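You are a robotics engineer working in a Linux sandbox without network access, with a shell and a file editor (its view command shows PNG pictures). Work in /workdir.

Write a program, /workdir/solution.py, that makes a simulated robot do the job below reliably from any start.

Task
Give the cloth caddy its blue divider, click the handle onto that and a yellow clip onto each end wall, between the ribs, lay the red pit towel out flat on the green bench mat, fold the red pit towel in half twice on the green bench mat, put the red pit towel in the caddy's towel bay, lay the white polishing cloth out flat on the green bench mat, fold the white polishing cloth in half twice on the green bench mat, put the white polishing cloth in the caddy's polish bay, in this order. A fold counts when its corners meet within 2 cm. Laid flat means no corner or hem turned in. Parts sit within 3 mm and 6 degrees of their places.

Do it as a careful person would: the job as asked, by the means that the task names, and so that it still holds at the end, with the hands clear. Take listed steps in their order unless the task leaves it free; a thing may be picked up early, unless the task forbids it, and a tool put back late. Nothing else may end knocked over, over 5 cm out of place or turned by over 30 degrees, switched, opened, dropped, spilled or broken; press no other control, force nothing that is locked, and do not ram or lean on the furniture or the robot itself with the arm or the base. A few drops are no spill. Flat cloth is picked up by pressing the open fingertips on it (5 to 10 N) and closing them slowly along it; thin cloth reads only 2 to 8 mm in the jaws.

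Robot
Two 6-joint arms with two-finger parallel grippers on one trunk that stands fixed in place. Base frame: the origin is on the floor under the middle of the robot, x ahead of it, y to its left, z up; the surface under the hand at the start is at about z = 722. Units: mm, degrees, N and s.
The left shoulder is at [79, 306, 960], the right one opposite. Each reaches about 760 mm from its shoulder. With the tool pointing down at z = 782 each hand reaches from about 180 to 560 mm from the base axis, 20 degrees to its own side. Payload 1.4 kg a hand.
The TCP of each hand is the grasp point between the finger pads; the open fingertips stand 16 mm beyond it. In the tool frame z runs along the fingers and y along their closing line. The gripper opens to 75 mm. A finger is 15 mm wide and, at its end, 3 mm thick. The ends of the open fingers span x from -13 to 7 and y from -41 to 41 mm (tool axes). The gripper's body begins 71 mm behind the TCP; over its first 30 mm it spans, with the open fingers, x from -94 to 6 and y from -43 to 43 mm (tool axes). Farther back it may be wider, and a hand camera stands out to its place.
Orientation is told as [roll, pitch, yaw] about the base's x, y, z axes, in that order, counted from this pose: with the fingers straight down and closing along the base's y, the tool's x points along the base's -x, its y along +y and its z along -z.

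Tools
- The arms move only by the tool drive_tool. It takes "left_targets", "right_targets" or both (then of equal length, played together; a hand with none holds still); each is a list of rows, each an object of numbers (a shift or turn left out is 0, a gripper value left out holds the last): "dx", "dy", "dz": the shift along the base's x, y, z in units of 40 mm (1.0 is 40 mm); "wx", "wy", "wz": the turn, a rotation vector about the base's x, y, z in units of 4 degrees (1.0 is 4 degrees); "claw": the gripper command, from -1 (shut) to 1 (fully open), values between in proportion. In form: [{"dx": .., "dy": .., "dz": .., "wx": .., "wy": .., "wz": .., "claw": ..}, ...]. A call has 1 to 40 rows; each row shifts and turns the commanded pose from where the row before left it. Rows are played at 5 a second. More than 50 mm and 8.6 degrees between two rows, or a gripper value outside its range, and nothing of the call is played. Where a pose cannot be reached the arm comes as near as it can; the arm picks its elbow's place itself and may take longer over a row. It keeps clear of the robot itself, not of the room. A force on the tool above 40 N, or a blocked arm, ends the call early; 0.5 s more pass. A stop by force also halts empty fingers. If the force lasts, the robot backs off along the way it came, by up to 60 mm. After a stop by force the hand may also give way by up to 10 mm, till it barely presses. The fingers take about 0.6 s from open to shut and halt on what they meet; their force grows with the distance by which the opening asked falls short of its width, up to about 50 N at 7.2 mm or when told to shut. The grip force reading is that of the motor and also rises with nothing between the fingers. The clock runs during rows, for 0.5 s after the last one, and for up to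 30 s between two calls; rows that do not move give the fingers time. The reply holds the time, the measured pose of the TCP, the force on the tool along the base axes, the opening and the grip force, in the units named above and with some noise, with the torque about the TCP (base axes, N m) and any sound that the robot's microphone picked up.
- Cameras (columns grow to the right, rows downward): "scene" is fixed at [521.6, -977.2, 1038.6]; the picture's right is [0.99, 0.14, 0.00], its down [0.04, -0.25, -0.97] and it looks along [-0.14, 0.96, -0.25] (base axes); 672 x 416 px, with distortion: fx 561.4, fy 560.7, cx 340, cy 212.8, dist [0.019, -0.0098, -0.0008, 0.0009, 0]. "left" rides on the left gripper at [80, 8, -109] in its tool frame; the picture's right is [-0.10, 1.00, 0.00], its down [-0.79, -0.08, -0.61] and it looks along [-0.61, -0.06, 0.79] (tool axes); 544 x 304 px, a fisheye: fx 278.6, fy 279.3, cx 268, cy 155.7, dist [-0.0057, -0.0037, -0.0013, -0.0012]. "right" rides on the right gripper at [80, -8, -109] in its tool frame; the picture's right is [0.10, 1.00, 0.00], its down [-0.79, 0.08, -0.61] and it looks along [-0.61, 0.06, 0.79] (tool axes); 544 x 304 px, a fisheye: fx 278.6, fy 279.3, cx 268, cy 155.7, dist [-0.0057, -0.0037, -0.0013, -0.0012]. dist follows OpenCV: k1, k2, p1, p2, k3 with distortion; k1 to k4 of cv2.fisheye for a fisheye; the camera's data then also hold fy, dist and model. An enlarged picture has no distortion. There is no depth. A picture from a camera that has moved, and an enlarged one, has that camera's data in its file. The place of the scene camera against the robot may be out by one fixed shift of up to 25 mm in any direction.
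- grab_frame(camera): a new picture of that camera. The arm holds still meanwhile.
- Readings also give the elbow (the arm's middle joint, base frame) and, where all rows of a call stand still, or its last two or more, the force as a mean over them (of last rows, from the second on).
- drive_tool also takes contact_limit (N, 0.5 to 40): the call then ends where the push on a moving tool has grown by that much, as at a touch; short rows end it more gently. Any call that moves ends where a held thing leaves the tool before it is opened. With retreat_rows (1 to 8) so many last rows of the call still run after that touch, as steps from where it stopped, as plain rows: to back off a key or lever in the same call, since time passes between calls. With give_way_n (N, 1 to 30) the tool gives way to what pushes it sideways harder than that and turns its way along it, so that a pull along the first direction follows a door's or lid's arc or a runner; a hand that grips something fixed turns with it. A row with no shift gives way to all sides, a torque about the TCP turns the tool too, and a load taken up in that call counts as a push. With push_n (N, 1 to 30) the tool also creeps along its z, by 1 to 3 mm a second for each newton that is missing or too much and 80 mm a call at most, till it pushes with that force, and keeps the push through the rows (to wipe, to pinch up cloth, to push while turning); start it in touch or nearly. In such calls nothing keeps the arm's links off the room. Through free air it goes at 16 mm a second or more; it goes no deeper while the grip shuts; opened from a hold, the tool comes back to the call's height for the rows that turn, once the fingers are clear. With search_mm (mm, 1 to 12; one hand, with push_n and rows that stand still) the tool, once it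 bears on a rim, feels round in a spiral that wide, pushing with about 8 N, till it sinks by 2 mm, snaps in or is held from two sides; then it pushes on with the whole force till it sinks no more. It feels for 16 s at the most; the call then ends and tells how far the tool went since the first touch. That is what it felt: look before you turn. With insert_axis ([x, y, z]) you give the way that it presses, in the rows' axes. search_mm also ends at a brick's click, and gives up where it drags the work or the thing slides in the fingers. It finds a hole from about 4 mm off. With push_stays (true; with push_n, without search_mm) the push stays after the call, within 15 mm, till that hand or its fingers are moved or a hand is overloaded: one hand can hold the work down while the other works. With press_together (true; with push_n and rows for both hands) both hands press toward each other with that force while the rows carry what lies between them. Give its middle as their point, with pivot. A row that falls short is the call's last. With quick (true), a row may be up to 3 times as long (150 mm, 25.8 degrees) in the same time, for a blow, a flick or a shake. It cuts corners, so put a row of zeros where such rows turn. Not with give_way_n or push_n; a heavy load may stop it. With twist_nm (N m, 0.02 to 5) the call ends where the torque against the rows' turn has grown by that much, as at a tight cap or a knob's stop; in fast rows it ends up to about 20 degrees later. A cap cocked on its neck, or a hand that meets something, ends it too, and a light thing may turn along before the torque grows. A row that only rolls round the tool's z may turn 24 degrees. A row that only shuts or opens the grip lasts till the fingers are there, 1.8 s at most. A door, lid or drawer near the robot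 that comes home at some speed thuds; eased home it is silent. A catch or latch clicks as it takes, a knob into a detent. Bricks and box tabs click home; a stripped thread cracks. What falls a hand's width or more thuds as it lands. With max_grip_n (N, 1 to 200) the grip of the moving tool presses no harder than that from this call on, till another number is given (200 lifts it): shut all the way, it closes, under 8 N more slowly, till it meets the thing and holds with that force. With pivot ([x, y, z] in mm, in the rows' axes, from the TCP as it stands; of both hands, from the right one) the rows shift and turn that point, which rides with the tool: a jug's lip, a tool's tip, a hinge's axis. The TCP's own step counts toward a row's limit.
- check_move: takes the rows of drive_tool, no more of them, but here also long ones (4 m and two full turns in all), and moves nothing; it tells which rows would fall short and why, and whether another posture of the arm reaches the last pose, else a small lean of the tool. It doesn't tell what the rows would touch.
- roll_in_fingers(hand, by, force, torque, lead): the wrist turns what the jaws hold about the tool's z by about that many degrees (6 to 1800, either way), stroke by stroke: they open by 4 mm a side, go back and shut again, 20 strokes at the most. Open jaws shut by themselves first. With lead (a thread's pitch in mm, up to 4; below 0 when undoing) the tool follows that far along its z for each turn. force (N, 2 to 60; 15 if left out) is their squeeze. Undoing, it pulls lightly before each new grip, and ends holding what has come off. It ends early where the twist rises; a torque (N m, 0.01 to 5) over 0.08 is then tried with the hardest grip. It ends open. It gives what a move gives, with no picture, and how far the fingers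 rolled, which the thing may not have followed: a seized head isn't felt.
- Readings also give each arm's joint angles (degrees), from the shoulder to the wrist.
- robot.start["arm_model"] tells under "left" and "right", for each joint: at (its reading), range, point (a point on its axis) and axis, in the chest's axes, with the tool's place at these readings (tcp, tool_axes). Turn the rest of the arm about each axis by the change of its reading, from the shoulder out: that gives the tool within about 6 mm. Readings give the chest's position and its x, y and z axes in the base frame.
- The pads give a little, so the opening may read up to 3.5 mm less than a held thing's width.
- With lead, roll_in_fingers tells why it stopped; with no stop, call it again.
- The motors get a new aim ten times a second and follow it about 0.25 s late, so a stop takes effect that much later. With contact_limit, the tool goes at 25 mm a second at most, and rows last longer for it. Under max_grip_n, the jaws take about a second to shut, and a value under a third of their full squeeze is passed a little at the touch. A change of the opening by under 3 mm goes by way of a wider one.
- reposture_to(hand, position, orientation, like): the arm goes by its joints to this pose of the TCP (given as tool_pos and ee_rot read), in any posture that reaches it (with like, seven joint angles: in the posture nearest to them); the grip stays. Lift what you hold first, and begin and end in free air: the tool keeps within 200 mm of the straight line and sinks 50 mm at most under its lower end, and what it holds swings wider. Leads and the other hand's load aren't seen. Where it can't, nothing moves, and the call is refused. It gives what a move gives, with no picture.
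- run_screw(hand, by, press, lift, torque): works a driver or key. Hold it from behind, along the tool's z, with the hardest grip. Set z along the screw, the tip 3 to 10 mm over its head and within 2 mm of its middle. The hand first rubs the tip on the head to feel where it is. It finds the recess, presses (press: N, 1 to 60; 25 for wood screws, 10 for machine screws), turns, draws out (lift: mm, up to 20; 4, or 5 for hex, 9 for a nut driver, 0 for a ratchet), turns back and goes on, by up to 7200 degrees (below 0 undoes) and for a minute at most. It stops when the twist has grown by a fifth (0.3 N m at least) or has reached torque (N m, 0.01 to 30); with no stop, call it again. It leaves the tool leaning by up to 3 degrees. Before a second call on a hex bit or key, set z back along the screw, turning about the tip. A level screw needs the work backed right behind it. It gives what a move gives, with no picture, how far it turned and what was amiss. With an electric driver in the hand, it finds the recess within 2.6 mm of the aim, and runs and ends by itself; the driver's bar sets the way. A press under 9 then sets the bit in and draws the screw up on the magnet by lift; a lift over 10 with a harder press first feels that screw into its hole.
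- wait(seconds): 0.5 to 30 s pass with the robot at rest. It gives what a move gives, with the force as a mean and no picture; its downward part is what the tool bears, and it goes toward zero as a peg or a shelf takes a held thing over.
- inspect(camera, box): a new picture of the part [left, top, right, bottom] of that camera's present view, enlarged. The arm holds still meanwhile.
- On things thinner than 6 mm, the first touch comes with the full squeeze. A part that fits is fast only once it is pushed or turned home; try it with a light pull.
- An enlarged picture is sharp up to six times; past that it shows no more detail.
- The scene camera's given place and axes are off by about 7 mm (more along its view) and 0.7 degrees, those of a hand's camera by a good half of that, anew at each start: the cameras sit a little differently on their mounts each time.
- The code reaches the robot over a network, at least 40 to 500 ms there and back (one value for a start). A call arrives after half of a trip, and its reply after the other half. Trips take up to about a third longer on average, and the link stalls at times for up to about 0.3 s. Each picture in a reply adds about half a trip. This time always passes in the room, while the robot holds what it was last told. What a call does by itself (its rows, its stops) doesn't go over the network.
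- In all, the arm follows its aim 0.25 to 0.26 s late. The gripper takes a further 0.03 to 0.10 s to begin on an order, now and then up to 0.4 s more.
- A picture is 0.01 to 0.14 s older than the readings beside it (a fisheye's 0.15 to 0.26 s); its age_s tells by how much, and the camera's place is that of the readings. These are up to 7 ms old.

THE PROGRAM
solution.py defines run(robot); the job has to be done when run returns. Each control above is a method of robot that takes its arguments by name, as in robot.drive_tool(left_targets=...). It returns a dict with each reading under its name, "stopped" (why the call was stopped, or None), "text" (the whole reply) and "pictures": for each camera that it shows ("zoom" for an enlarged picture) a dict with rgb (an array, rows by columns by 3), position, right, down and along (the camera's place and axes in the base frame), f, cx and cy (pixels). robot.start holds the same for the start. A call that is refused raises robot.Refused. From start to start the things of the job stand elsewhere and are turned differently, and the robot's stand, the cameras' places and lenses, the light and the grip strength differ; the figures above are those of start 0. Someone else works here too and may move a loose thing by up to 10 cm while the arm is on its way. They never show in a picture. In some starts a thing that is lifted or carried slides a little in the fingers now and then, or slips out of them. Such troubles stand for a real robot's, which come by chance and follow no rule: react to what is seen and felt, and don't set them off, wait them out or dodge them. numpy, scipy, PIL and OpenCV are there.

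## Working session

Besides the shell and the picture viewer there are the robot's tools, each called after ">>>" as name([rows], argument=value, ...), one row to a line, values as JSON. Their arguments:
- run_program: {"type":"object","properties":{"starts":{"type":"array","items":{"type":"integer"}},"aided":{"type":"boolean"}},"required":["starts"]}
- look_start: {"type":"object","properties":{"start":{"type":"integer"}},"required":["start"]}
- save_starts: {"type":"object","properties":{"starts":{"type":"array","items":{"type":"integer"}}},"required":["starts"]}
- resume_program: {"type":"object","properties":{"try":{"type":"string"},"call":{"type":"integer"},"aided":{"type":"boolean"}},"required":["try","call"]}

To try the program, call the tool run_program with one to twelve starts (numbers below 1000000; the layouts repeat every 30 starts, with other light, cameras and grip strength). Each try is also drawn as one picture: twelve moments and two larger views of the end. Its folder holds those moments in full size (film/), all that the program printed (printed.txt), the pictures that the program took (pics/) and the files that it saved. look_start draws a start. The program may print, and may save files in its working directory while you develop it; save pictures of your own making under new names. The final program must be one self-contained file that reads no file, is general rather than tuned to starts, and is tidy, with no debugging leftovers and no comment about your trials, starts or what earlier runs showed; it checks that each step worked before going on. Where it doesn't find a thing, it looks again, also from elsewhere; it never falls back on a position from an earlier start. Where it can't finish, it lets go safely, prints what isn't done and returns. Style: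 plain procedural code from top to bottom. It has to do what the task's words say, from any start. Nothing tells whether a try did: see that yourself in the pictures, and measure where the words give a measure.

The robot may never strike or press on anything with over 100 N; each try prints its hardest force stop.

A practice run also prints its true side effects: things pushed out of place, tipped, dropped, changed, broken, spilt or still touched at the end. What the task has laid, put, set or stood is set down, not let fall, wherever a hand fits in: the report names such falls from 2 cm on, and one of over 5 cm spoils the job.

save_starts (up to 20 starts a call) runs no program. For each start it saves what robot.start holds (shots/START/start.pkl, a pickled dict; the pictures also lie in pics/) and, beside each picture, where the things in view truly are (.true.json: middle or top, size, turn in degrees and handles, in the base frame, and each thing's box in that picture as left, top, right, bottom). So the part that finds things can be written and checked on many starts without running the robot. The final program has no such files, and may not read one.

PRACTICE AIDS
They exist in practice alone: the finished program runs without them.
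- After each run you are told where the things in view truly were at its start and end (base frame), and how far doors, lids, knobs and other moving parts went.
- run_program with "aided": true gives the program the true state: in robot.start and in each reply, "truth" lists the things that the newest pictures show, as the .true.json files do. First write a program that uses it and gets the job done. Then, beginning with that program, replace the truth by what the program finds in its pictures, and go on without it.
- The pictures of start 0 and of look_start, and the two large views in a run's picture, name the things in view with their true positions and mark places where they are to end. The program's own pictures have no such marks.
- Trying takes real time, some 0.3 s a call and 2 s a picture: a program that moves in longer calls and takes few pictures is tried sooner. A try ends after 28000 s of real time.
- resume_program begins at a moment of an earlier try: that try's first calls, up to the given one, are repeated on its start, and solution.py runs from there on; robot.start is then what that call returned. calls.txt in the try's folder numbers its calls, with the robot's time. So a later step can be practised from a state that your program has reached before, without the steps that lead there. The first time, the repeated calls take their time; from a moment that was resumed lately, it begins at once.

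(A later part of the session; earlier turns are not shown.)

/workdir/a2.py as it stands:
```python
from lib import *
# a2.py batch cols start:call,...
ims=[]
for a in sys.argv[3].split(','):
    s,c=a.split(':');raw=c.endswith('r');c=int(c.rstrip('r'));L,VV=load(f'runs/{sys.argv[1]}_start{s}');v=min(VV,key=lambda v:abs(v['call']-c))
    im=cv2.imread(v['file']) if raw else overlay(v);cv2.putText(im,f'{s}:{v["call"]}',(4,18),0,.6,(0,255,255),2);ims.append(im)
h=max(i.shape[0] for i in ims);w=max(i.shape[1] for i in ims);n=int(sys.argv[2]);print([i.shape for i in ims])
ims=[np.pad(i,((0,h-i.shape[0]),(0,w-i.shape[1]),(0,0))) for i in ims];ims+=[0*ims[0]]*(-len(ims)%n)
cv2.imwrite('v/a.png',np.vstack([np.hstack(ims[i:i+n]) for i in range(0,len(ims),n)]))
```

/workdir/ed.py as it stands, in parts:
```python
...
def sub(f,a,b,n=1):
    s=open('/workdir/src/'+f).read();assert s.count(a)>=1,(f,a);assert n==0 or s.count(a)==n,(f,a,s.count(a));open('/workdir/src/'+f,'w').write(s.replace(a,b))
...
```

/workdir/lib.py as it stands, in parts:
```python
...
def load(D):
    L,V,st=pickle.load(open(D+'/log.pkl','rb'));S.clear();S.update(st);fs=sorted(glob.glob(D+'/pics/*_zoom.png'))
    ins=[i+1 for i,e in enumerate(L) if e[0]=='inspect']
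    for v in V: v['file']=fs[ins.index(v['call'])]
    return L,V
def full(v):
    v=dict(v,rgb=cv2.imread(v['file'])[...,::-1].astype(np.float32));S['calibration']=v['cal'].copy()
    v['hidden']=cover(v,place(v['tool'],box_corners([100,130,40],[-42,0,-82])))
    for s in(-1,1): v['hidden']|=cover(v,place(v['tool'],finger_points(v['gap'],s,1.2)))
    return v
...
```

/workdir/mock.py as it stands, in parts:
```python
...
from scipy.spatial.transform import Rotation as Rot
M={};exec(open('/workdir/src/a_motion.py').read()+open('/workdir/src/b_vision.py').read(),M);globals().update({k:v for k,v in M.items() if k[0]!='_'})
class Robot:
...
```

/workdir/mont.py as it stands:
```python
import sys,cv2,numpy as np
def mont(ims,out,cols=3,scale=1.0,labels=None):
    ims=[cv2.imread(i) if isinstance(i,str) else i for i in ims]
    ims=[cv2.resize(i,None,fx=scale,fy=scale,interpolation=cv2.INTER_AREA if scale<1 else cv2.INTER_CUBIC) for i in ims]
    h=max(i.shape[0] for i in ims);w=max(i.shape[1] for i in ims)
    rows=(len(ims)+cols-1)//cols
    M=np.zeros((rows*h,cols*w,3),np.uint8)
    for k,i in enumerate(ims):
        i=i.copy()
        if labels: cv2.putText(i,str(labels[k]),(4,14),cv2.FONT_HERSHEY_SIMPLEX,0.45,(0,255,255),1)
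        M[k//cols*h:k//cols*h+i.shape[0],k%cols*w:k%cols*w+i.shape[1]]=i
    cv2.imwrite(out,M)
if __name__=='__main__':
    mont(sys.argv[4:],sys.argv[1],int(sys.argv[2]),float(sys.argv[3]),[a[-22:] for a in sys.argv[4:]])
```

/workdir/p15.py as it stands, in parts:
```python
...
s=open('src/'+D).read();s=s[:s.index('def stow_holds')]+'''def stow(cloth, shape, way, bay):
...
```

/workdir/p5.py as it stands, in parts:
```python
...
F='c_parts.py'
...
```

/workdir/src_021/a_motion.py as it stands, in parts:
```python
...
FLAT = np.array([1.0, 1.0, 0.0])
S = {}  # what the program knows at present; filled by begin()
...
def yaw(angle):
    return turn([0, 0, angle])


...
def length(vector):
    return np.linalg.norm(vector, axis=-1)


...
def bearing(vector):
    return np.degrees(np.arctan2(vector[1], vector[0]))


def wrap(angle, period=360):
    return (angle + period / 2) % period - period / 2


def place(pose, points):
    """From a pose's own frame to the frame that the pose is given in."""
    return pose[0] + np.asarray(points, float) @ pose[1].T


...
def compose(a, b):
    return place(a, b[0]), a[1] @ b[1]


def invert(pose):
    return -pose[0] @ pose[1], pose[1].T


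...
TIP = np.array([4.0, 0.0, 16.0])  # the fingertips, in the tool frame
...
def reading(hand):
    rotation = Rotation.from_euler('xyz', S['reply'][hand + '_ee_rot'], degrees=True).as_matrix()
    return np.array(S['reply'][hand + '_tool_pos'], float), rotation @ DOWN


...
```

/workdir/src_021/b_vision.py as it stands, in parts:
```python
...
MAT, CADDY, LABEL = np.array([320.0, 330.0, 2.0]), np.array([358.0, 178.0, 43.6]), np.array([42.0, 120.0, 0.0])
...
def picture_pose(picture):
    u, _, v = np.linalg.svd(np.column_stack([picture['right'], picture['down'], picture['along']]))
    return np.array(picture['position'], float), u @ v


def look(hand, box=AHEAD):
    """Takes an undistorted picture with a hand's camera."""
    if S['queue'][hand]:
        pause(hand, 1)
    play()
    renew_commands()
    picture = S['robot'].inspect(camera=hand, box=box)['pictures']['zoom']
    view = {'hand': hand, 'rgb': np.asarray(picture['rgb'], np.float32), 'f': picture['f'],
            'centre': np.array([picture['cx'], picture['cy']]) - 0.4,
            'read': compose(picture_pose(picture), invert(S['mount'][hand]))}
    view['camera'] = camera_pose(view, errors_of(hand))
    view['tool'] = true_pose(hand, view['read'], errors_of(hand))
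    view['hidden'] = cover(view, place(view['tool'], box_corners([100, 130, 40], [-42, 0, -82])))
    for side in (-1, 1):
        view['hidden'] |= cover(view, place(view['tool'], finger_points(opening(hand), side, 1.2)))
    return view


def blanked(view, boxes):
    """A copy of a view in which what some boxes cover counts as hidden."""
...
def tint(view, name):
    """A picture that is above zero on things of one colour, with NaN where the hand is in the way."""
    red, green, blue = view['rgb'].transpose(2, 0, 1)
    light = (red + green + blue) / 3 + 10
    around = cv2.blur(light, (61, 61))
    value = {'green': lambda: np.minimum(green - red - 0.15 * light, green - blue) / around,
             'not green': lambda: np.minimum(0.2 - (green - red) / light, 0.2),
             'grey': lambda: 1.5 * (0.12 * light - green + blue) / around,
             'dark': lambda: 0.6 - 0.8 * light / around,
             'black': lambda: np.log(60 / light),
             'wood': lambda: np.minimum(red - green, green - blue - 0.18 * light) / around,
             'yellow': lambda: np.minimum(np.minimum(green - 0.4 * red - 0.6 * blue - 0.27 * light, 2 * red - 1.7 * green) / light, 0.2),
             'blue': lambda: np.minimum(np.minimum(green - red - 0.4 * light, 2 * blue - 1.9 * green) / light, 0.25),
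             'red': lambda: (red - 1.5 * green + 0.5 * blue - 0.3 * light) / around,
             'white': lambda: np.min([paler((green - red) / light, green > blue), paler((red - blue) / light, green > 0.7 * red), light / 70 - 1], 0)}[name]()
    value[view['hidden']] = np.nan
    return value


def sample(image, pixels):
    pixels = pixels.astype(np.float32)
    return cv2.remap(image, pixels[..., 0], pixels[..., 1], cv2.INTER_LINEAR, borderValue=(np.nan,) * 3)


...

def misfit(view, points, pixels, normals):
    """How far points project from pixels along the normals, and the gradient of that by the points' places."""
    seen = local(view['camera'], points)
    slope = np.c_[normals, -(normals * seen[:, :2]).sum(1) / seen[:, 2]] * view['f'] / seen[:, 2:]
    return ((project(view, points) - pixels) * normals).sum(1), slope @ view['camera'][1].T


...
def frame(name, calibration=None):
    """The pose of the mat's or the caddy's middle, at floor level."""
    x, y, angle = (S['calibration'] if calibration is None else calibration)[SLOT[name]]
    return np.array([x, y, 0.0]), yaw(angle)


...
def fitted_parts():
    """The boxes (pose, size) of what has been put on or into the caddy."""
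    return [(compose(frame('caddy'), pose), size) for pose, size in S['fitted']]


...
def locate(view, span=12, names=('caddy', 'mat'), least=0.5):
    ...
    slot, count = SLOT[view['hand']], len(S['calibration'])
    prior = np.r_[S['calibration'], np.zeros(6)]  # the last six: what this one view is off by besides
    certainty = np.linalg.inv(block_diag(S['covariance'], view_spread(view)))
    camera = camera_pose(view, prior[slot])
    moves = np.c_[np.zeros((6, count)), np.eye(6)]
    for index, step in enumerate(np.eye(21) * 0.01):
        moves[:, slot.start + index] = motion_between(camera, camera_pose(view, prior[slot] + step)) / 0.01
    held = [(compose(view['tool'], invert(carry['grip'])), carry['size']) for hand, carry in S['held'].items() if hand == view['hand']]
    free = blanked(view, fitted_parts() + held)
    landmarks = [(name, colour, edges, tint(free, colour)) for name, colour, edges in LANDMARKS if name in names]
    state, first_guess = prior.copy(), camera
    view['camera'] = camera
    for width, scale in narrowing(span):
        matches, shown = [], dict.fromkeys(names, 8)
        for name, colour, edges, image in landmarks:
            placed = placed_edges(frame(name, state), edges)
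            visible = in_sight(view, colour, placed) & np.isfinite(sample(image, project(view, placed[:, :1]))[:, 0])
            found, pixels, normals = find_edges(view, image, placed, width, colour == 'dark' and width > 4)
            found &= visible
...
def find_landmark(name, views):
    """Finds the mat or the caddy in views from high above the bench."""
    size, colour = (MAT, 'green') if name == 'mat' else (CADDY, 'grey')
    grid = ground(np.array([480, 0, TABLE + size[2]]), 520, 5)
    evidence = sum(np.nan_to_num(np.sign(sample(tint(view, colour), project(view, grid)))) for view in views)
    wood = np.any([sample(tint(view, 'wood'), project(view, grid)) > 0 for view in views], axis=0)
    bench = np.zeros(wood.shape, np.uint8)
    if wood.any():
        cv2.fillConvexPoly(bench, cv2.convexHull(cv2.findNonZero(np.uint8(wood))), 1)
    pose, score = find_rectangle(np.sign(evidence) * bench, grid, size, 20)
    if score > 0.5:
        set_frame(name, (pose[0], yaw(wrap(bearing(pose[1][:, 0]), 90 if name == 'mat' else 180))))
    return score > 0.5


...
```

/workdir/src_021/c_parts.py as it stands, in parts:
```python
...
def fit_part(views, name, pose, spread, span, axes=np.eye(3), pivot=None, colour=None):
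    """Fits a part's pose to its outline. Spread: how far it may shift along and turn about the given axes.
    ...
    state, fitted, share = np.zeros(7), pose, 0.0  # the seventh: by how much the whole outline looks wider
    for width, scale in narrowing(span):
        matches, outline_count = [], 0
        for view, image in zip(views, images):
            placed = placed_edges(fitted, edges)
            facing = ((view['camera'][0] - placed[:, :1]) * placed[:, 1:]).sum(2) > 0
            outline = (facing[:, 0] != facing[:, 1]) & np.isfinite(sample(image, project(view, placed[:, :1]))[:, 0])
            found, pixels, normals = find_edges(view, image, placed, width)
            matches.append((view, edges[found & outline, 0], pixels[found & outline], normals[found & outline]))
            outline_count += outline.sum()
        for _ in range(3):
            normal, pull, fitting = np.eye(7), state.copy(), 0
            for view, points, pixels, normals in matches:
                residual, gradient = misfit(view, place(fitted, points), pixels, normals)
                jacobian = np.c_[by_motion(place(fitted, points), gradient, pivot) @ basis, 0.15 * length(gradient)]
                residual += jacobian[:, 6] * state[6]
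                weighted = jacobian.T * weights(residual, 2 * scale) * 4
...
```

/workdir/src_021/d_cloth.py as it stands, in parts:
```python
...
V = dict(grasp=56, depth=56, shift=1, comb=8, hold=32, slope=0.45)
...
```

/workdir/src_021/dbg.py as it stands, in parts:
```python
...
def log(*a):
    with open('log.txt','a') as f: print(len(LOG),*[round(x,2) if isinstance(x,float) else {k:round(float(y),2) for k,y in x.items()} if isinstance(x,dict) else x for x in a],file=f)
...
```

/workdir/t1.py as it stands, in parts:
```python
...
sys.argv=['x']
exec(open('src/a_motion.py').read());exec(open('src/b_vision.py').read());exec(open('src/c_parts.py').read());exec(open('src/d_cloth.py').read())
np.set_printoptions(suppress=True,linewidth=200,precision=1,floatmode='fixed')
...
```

View /workdir/v/a.png

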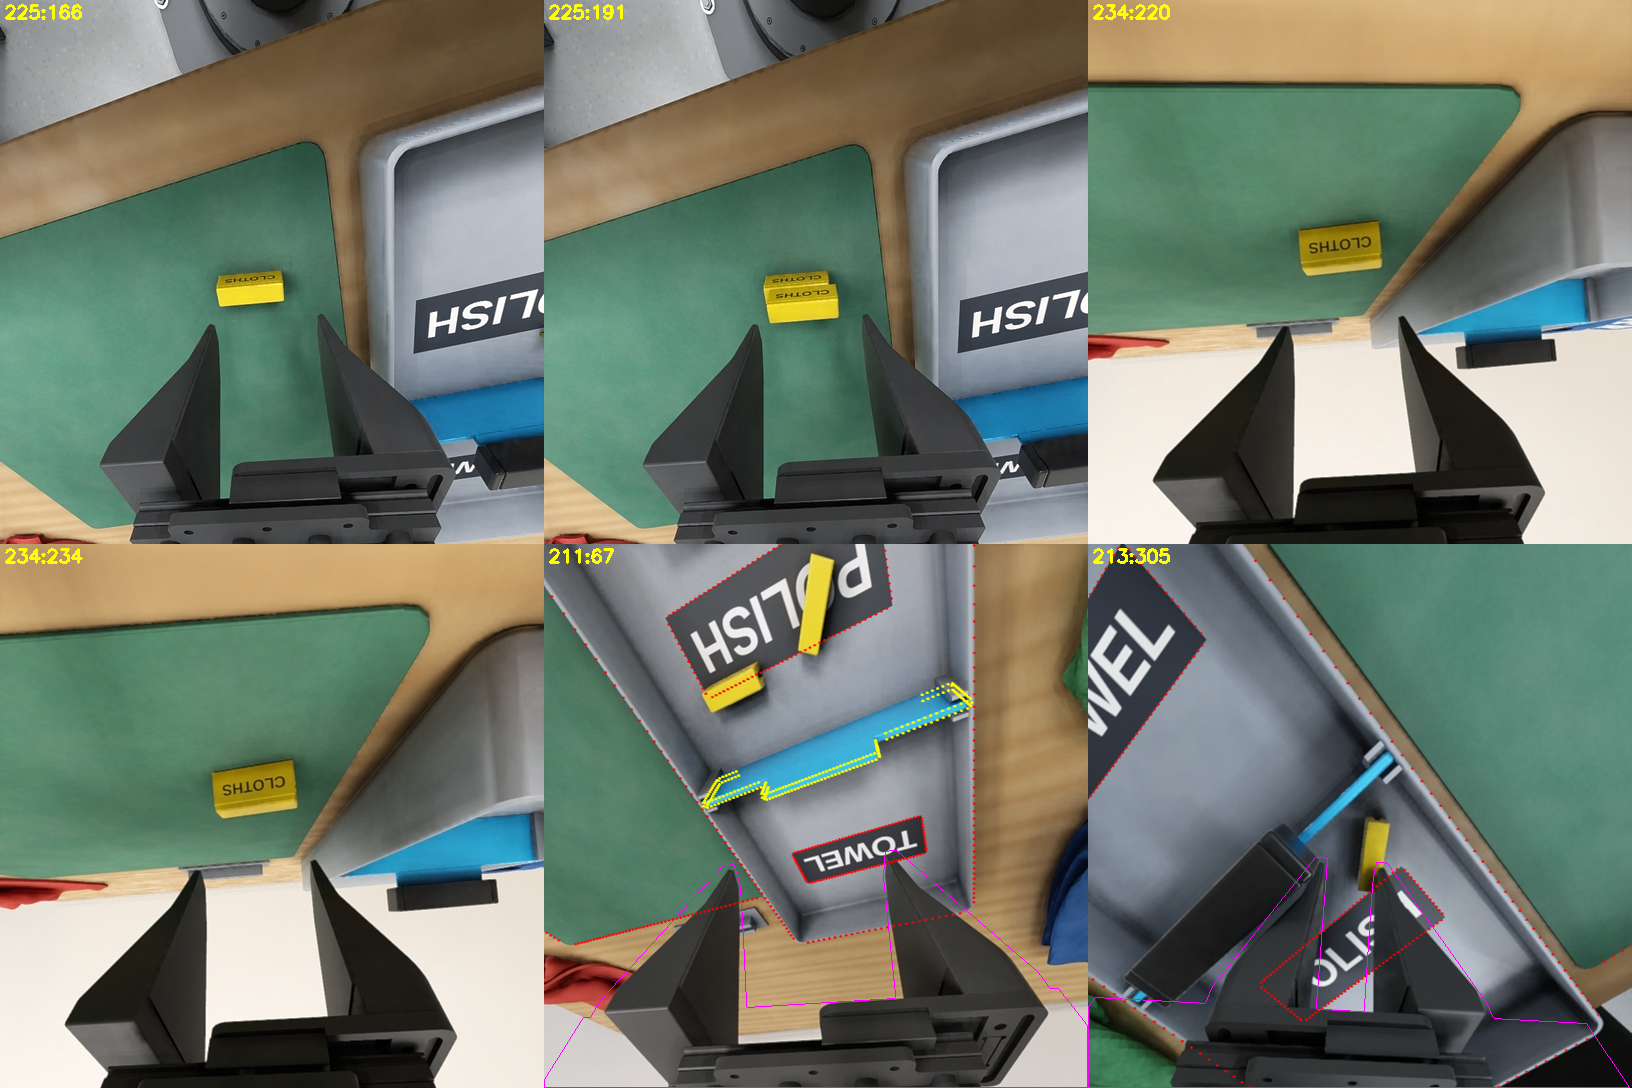

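```bash
cd /workdir; cat > a5.py <<'EOF'
import sys,re,glob,numpy as np,collections
np.set_printoptions(suppress=True,precision=1,linewidth=200)
num=lambda s:np.array([float(x) for x in s.split()]);R=collections.defaultdict(list)
for d in sorted(glob.glob(f'runs/{sys.argv[1]}_start*')):
    n=0;st=''
    for l in open(d+'/log.txt'):
        if '=====' in l: st=' '.join(l.split()[2:4])
        if ' line ' in l: n+=1;last=num(l.split('[')[1][:-2])
        m=re.match(r'(\d+) (above|dipped|before grip|at grip) (\w+ felt )?\[(.*?)\]',l)
        if not m: continue
        f=num(m[4])
        if m[2] in('above','before grip'): a=f;k=n;n=0
        else: R[st,m[2]].append(np.r_[np.abs(f[:2]),a[2],k,np.abs(last).max()])
for k,v in sorted(R.items()):
    v=np.array(v);print(k,len(v),'|x|',np.percentile(v[:,0],[50,80,95]),'|y|',np.percentile(v[:,1],[50,80,95]),'height',np.percentile(v[:,2],[0,10,50,90]),'lines',np.percentile(v[:,3],[50,80,95]),'last',np.percentile(v[:,4],[50,95]))
EOF
python3 a5.py 022; sed -n '/===== divider/,/lower/p' runs/022_start212/log.txt | grep -v locate | tail -42 | cut -c1-110 | paste - - - | cut -c1-250;  sed -n '/===== divider/,/lower/p' runs/022_start239/log.txt | grep  fit | cut -c1-110
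```

```text
44 before grip divider felt [ 3.7  1.4 30.9] true [-0.7 -0.2 -0.0] 0.0 0	46 at grip [ 0.4  0.2 -0.4] [1.2, 0.3, 2.5]	47 closed 68.8
50 fit divider 0.96 err [-0.0 -2.1  1.2] 0.08 tilt 1 1.13	52 line [-5.4  7.7]	53 line [-4.3  6.3]
54 line [-4.4  5.9]	55 line [-4.3  5.7]	56 line [-4.2  5.5]
57 line [-4.1  5.4]	58 line [-4.2  5.4]	60 line [-4.9  5.5]
61 line [-5.0  5.5]	62 line [-5.1  5.6]	63 line [-5.1  5.6]
64 line [-5.1  5.5]	65 line [-5.0  5.4]	66 line [-5.0  5.2]
68 line [-5.1  5.5]	69 line [-5.1  5.7]	70 line [-5.2  5.7]
71 line [-5.2  5.7]	72 line [-5.3  5.6]	73 line [-5.2  5.5]
74 line [-5.1  5.4]	76 line [-5.0  5.7]	77 line [-5.2  5.8]
78 line [-5.2  5.7]	79 line [-5.2  5.6]	80 line [-5.2  5.5]
81 line [-5.2  5.5]	82 line [-5.2  5.4]	84 line [-5.0  5.5]
85 line [-5.1  5.6]	86 line [-5.1  5.5]	87 line [-5.1  5.5]
88 line [-4.9  5.4]	89 line [-4.8  5.4]	90 line [-4.8  5.3]
91 above divider felt [-7.6  0.3 37.6] true [-8.6 -1.0 38.0] 0.0 1	92 dipped divider felt [-7.3  0.8 37.3] true [-8.6 -1.0 37.0] 0.0 1	93 lower 0.0 [-7.3  1.3 26.2] [-3.6, -0.9, 2.7]
44 fit divider 1.0 err [ 0.5 -0.0 -0.0] 0.1 tilt 0 0.0
47 fit divider 1.0 err [ 0.7 -0.2 -0.1] 0.2 tilt 0 0.05
55 fit divider 0.99 err [ 0.6 -1.3 -0.1] 0.11 tilt 0 0.12
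57 fit divider 0.99 err [ 0.7 -0.1 -0.3] 0.18 tilt 0 0.08
62 fit divider 0.99 err [ 0.7 -0.2 -0.3] 0.17 tilt 0 0.08
69 fit divider 0.86 err [ 0.5 -1.5  2.0] 0.81 tilt 2 1.5Traceback (most recent call last):
  File "/workdir/a5.py", line 8, in <module>
    if ' line ' in l: n+=1;last=num(l.split('[')[1][:-2])
                                    ~~~~~~~~~~~~^^^
IndexError: list index out of range
```

```bash
cd /workdir; sed -i "s/if ' line ' in l:/if ' line [' in l:/" a5.py; python3 a5.py 022;  sed -n '/===== divider/,/released/p' runs/022_start239/log.txt | sed -n '/closed/,$p' | cut -c1-90 | head -36 | paste - - - | cut -c1-250; python3 a3.py 022 divider 239:93,212:200 | cut -c1-200; python3 a2.py 022 3 239:69,239:93,212:51
```

```text
('clip -1', 'at grip') 14 |x| [1.6 3.  4.7] |y| [ 0.8  2.3 13.6] height [12.7 15.1 19.4 22.4] lines [3. 6. 8.] last [1.1 1.9]
('clip -1', 'dipped') 51 |x| [1.2 2.3 4.2] |y| [1.2 2.  3.4] height [15.2 15.9 17.9 20.8] lines [ 8. 13. 18.] last [0.7 1.1]
('clip 1', 'at grip') 9 |x| [1.6 3.7 5. ] |y| [2.1 2.5 5.2] height [15.4 16.  18.4 22.2] lines [5.  7.4 8. ] last [0.9 1.6]
('clip 1', 'dipped') 14 |x| [1.2 2.5 4.8] |y| [0.9 1.6 2.6] height [12.9 13.2 17.6 23.2] lines [ 8.   9.8 18.4] last [0.6 0.8]
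('divider 0', 'at grip') 13 |x| [ 1.   4.5 10.2] |y| [1.  2.4 3.4] height [24.6 26.3 27.5 30.6] lines [10.  13.  14.4] last [0.8 1.4]
('divider 0', 'dipped') 23 |x| [0.6 1.3 4.5] |y| [0.8 1.8 2.5] height [37.6 39.8 43.4 47.9] lines [ 8.  15.  27.4] last [0.7 1.2]
('handle 0', 'at grip') 16 |x| [1.2 2.1 2.8] |y| [0.6 1.3 2.4] height [18.7 20.4 23.  24.5] lines [5. 7. 9.] last [1.1 1.5]
('handle 0', 'dipped') 98 |x| [1.6 3.  4.5] |y| [1.2 2.3 3.2] height [ 3.3 10.2 12.9 16.1] lines [ 6.  11.6 17. ] last [0.8 1.2]
66 closed 68.8	69 fit divider 0.86 err [ 0.5 -1.5  2.0] 0.81 tilt 2 1.5	70 locate {'caddy': 0.71, 'mat': 1.0} [ 0.1  0.2 -0.0 -0.1 -0.3  0.1]
71 line [-3.0  9.5]	72 line [-3.3  2.3]	73 line [-3.4 -0.2]
74 line [-2.4 -1.4]	75 line [-1.1  0.1]	76 line [-0.5  2.5]
77 line [1.3 0.3]	79 locate {'caddy': 0.72, 'mat': 1.0} [ 0.0  0.0 -0.0 -0.6 -0.1  0.1]	79 line [-0.1 -2.6]
80 line [-1.4 -2.1]	81 line [-1.5  0.4]	82 line [-1.5  1.3]
83 line [-0.9  1.2]	84 line [-0.9  0.6]	85 line [-0.6 -0.0]
86 locate {'caddy': 0.65, 'mat': 1.0} [ 0.0  0.0  0.0  0.2 -0.1 -0.0]	86 locate {'caddy': 0.7, 'mat': 1.0} [ 0.0  0.0  0.0 -4.2 -0.5 -0.1]	86 line [ 3.3 -2.7]
87 line [-1.4 -1.1]	88 line [-2.6  0.6]	89 line [-2.6  0.6]
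90 line [-1.7  1.5]	91 line [1.4 1.0]	92 line [ 0.2 -0.6]
93 locate {'caddy': 0.81, 'mat': 1.0} [ 0.0  0.0  0.0 -0.5  0.0  0.1]	93 line [ 1.0 -0.7]	93 above divider felt [ 1.1  1.2 42.1] true [-6.2  0.1 42.0] 0.0 1
94 dipped divider felt [ 0.4 -0.1 41.3] true [-7.2  0.1 42.0] 0.0 1	95 lower 0.0 [ 1.7  1.1 39.3] [1.4, 1.1, 3.1]	98 fit divider 0.83 err [ 7.0 -0.3 -0.3] 0.06 tilt 1 0.97
99 locate {'caddy': 0.82, 'mat': 1.0} [-0.0 -0.0  0.0  0.6  0.2 -0.1]	100 line [-0.6  2.9]	101 line [-0.2  1.2]
239 93 69 seen [ -1.5   0.6 798.8] bycam [ -1.5   0.6 798.8] true [ -7.0   0.0 799.0] [503.0, 43.0, 799.0] [510.0, 43.0, 744.0] cam [-143.8   -5.3  836.8] mount [-8.1 -3.8  6.1 -0.1 -0.4  0.4] [-8.1 -
212 198 192 seen [  2.4  -1.2 797.6] bycam [  2.4  -1.2 797.6] true [ -3.0  -1.0 797.0] [458.0, 92.0, 797.0] [461.0, 93.0, 744.0] cam [-133.7  -10.1  862.9] mount [-0.7 -4.3 -1.1  0.1 -0.3  0.3] [-0.7
[(544, 544, 3), (544, 544, 3), (544, 544, 3)]
```

View /workdir/v/a.png

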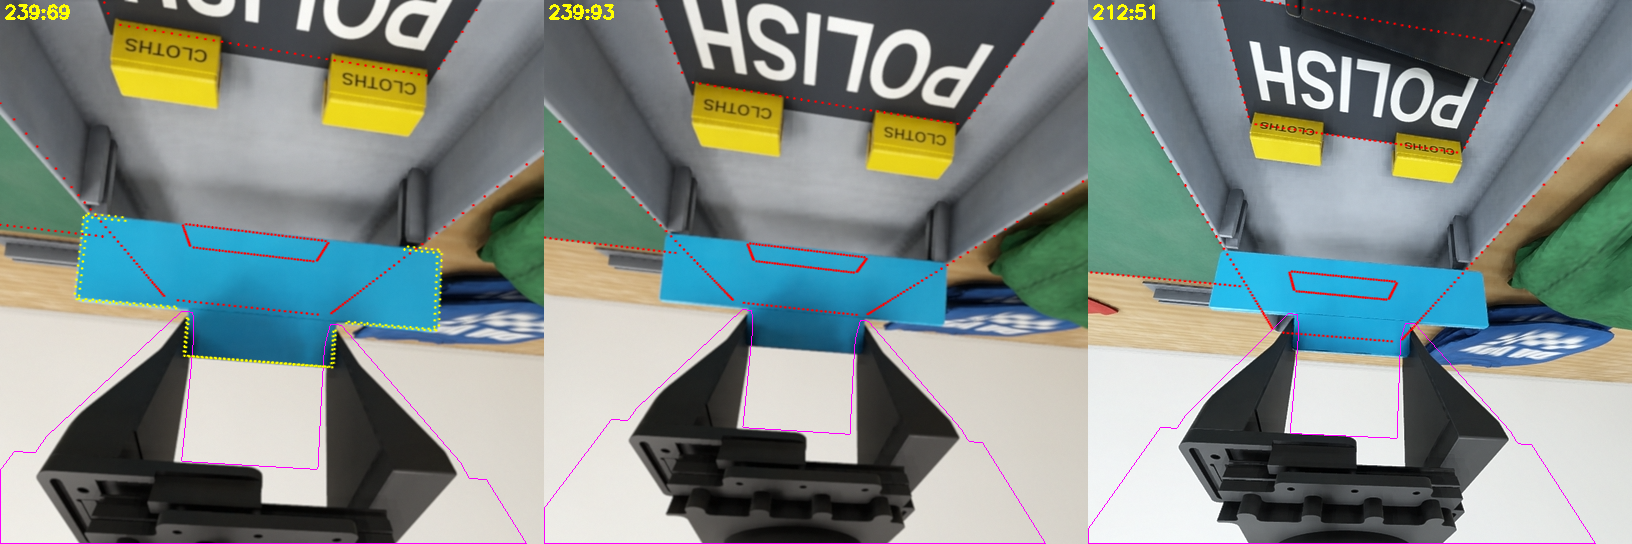

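```bash
cd /workdir; cat ed.py; cat > p22.py <<'EOF'
from ed import *
b,c,a='src/b_vision.py','src/c_parts.py','src/a_motion.py'
sub(b,"""    view = {'hand': hand, 'rgb': np.asarray(picture['rgb'], np.float32), 'f': picture['f'],
            'centre': np.array([picture['cx'], picture['cy']]) - 0.4,
            'read': compose(picture_pose(picture), invert(S['mount'][hand]))}""","""    view = {'hand': hand, 'rgb': np.asarray(picture['rgb'], np.float32), 'f': picture['f'],
            'centre': np.array([picture['cx'], picture['cy']]) - 0.4, 'read': reading(hand)}""")
sub(b,"""    free = blanked(view, fitted_parts() + held)
""","""    free = blanked(view, fitted_parts() + held)
    free['hidden'] |= cv2.dilate(cv2.erode(np.uint8(tint(view, 'yellow') > 0), np.ones((3, 3))), np.ones((7, 7))) > 0
""")
sub(b,"""             'dark': lambda:""","""             'plain grey': lambda: np.minimum(0.12 - (green - blue) / light, 0.5 - (blue - red) / light),
             'dark': lambda:""")
sub(b,"else (CADDY, 'grey')","else (CADDY, 'plain grey')")
sub(b,"""def misfit(""","""def exact_edges(view, pixels, normals):
    \"\"\"Moves pixels that lie about on an edge to where the colour changes fastest.\"\"\"
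    offsets = np.arange(-5.5, 3.6, 0.5)
    colours = np.nan_to_num(sample(view['rgb'], pixels[:, None] + normals[:, None] * offsets[:, None]))
    change = length(colours[:, 2:] - colours[:, :-2]) ** 3 + 1e-3
    return pixels + normals * (change @ offsets[1:-1] / change.sum(1))[:, None]


def misfit(""")
sub(c,"""            matches.append((view, edges[found & outline, 0], pixels[found & outline]""","""            pixels = exact_edges(view, pixels, normals) if V.get('exact', 1) else pixels
            matches.append((view, edges[found & outline, 0], pixels[found & outline]""")
EOF
python3 p22.py; cat > a6.py <<'EOF'
from lib import *
import collections
cv2.setNumThreads(1)
note=note_part=lambda *a:None
NAMES={'clip':'yellow label clip','handle':'carrying handle','divider':'blue divider'}
R=collections.defaultdict(list);rng=np.random.default_rng(0)
def truth(L,v,name):
    T=L[v['call']-1][2]['truth'];cad=[t for t in T if t['name']=='cloth caddy']
    if not cad: return []
    C=(np.array(cad[0]['centre'])*FLAT,yaw(cad[0]['yaw']+90))
    return [(compose(frame('caddy'),compose(invert(C),(np.array(t['centre'],float),yaw(t['yaw'])))),t.get('tilt',0)) for t in T if t['name']==NAMES[name]]
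if __name__=='__main__':
  for d in sorted(glob.glob(f'runs/{sys.argv[1]}_start*')):
    L,VV=load(d);cnt=collections.Counter()
    for i,v in enumerate(VV):
        w=v['who'].split('>')[-1]
        if w not in('pick','insert','set_down','inspect_seat'): continue
        v=full(v);views=[v];kw={}
        if w=='pick':
            c=[(length((p[0]-place(v['tool'],TIP))*FLAT),n,p,t) for n in NAMES for p,t in truth(L,v,n)]
            if not c: continue
            _,name,P,t=min(c,key=lambda x:x[0])
            if t: continue
            start=(P[0]+rng.normal(0,1.2,3)*FLAT,yaw(rng.normal(0,2))@P[1]);args=(np.array([1.5,1.5,.3,.1,.1,3]),12)
        else:
            if not v.get('parts'): continue
            name,start=v['parts'][-1];c=truth(L,v,name)
            if not c: continue
            P,t=min(c,key=lambda x:length(x[0][0]-start[0]))
            if t>30 or length(P[0]-start[0])>9: continue
            if w=='inspect_seat':
                if VV[i-1]['who']==v['who'] and VV[i-1]['call']>v['call']-4: continue
                views.append(full(VV[i+1]));start=P;args=(np.array([1.5,1.5,5,2,2,1]),7)
            else: args=(np.array([1.2,.7,.8,1,2,1]),32,v['tool'][1],place(v['tool'],[0,0,8]),'not green' if name=='handle' else None)
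        cnt[w,name]+=1
        if cnt[w,name]>9: continue
        row=[int(d[-3:]),v['call']]
        for ex in(0,1):
            V['exact']=ex;F,sh=fit_part(views,name,start,*args);row+=[sh,*(F[0]-P[0]),wrap(bearing(F[1][:,0])-bearing(P[1][:,0]),180)]
        R[w,name].append(row)
  for k,r in sorted(R.items()):
    r=np.array(r);print(k,len(r))
    for o in(2,7): print('    share',(100*np.percentile(r[:,o],[0,10,50])).round(),'mean',r[:,o+1:o+5].mean(0),'rms',np.sqrt((r[:,o+1:o+5]**2).mean(0)),'worst',[(int(x[0]),int(x[1])) for x in r[np.argsort(r[:,o])[:3]]])
EOF
time python3 a6.py 022
```

```text
import re
def sub(f,a,b,n=1):
    s=open('/workdir/src/'+f).read();assert s.count(a)>=1,(f,a);assert n==0 or s.count(a)==n,(f,a,s.count(a));open('/workdir/src/'+f,'w').write(s.replace(a,b))
def setdef(f,name,new):
    s=open('/workdir/src/'+f).read();m=re.search(r'^def '+name+r'\(.*?\n\n\n',s,re.S|re.M);assert m,name
    open('/workdir/src/'+f,'w').write(s[:m.start()]+(new.strip('\n')+'\n\n\n' if new.strip() else '')+s[m.end():])Traceback (most recent call last):
  File "/workdir/p22.py", line 3, in <module>
    sub(b,"""    view = {'hand': hand, 'rgb': np.asarray(picture['rgb'], np.float32), 'f': picture['f'],
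    ~~~^^^^^^^^^^^^^^^^^^^^^^^^^^^^^^^^^^^^^^^^^^^^^^^^^^^^^^^^^^^^^^^^^^^^^^^^^^^^^^^^^^^^^^^^^^^^^^^^^
                'centre': np.array([picture['cx'], picture['cy']]) - 0.4,
                ^^^^^^^^^^^^^^^^^^^^^^^^^^^^^^^^^^^^^^^^^^^^^^^^^^^^^^^^^
                'read': compose(picture_pose(picture), invert(S['mount'][hand]))}""","""    view = {'hand': hand, 'rgb': np.asarray(picture['rgb'], np.float32), 'f': picture['f'],
                ^^^^^^^^^^^^^^^^^^^^^^^^^^^^^^^^^^^^^^^^^^^^^^^^^^^^^^^^^^^^^^^^^^^^^^^^^^^^^^^^^^^^^^^^^^^^^^^^^^^^^^^^^^^^^^^^^^^^^^^^^^^^^^^^^^^^^^^^^^^^^^^^^^^^^^^^^^^^^^^^^^^
                'centre': np.array([picture['cx'], picture['cy']]) - 0.4, 'read': reading(hand)}""")
                ^^^^^^^^^^^^^^^^^^^^^^^^^^^^^^^^^^^^^^^^^^^^^^^^^^^^^^^^^^^^^^^^^^^^^^^^^^^^^^^^^^^^
  File "/workdir/ed.py", line 3, in sub
    s=open('/workdir/src/'+f).read();assert s.count(a)>=1,(f,a);assert n==0 or s.count(a)==n,(f,a,s.count(a));open('/workdir/src/'+f,'w').write(s.replace(a,b))
      ~~~~^^^^^^^^^^^^^^^^^^^
FileNotFoundError: [Errno 2] No such file or directory: '/workdir/src/src/b_vision.py'
Traceback (most recent call last):
  File "/workdir/a6.py", line 39, in <module>
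    V['exact']=ex;F,sh=fit_part(views,name,start,*args);row+=[sh,*(F[0]-P[0]),wrap(bearing(F[1][:,0])-bearing(P[1][:,0]),180)]
                       ~~~~~~~~^^^^^^^^^^^^^^^^^^^^^^^^
  File "<string>", line 930, in fit_part
NameError: name 'note_part' is not defined. Did you mean: 'fit_part'?

real	0m0.703s
user	0m0.819s
sys	0m0.064s
```

```bash
cd /workdir; sed -i "s#'src/#'#g" p22.py; python3 p22.py; echo "note=note_part=note_shape=note_carries=lambda *a:None" >> lib.py; time python3 a6.py 022
```

```text
('insert', 'clip') 37
    share [55.0 58.0 71.0] mean [-0.5 -0.0 -0.2  0.5] rms [0.9 1.2 1.0 0.9] worst [(210, 338), (212, 309), (212, 320)]
    share [45.0 50.0 73.0] mean [-0.4 -0.1 -0.2  0.5] rms [0.9 1.2 1.0 0.9] worst [(217, 431), (217, 415), (217, 366)]
('insert', 'divider') 23
    share [81.0 83.0 91.0] mean [ 1.3 -0.5  0.9 -0.1] rms [2.4 1.2 1.1 0.4] worst [(234, 54), (239, 98), (216, 67)]
    share [89.0 91.0 97.0] mean [ 1.4 -0.6  0.9  0.1] rms [2.4 1.2 1.2 0.3] worst [(239, 98), (234, 54), (225, 56)]
('insert', 'handle') 15
    share [ 0.0  5.0 57.0] mean [ 0.2  0.1  0.4 -0.0] rms [1.2 2.0 0.9 0.3] worst [(217, 307), (217, 268), (213, 101)]
    share [ 0.0  5.0 56.0] mean [ 0.3  0.1 -0.1 -0.0] rms [1.2 2.0 0.7 0.3] worst [(217, 307), (217, 268), (213, 101)]
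('inspect_seat', 'clip') 6
    share [82.0 87.0 94.0] mean [-0.2 -0.1  1.0  0.0] rms [0.6 0.7 1.5 0.2] worst [(213, 270), (210, 463), (212, 373)]
    share [84.0 85.0 88.0] mean [ 0.0 -0.5  0.2  0.0] rms [0.8 1.2 2.5 0.2] worst [(212, 373), (210, 463), (211, 297)]
('inspect_seat', 'divider') 32
    share [67.0 72.0 77.0] mean [0.2 0.4 2.7 0.1] rms [0.5 0.7 3.6 0.2] worst [(217, 75), (217, 92), (213, 80)]
    share [71.0 74.0 78.0] mean [-0.1  0.6  2.7  0.2] rms [0.4 0.8 3.5 0.2] worst [(217, 75), (211, 92), (211, 73)]
('pick', 'clip') 50
    share [25.0 29.0 82.0] mean [-0.3 -0.0  0.0  0.3] rms [0.7 0.6 0.1 1.4] worst [(239, 453), (234, 262), (234, 276)]
    share [27.0 31.0 88.0] mean [ 0.0 -0.0  0.0  0.2] rms [0.7 0.6 0.1 0.9] worst [(234, 262), (234, 276), (234, 234)]
('pick', 'divider') 37
    share [ 37.0  78.0 100.0] mean [ 1.2 -0.1  0.1  0.1] rms [2.1 0.6 0.3 0.4] worst [(235, 40), (212, 166), (211, 110)]
    share [ 48.0  75.0 100.0] mean [ 0.8 -0.0 -0.0 -0.1] rms [1.8 0.6 0.3 0.2] worst [(235, 40), (212, 162), (211, 106)]
('pick', 'handle') 39
    share [48.0 68.0 82.0] mean [ 0.1  0.1 -0.1  0.0] rms [0.8 0.4 0.1 0.3] worst [(239, 224), (234, 92), (235, 495)]
    share [48.0 66.0 83.0] mean [ 0.1  0.1 -0.1 -0.0] rms [0.9 0.4 0.1 0.3] worst [(239, 224), (234, 92), (239, 226)]
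('set_down', 'clip') 5
    share [30.0 34.0 45.0] mean [-0.8 -0.0  1.3  0.1] rms [1.7 1.7 1.8 0.4] worst [(225, 186), (225, 161), (213, 153)]
    share [30.0 36.0 60.0] mean [-0.5  0.0  1.3  0.1] rms [1.6 1.7 1.7 0.3] worst [(225, 161), (213, 153), (225, 186)]
('set_down', 'handle') 1
    share [0.0 0.0 0.0] mean [-0.2 -0.2 -0.0 -0.4] rms [0.2 0.2 0.0 0.4] worst [(210, 260)]
    share [0.0 0.0 0.0] mean [-0.2 -0.2 -0.0 -0.4] rms [0.2 0.2 0.0 0.4] worst [(210, 260)]
real	0m12.596s
user	0m12.129s
sys	0m0.452s
```

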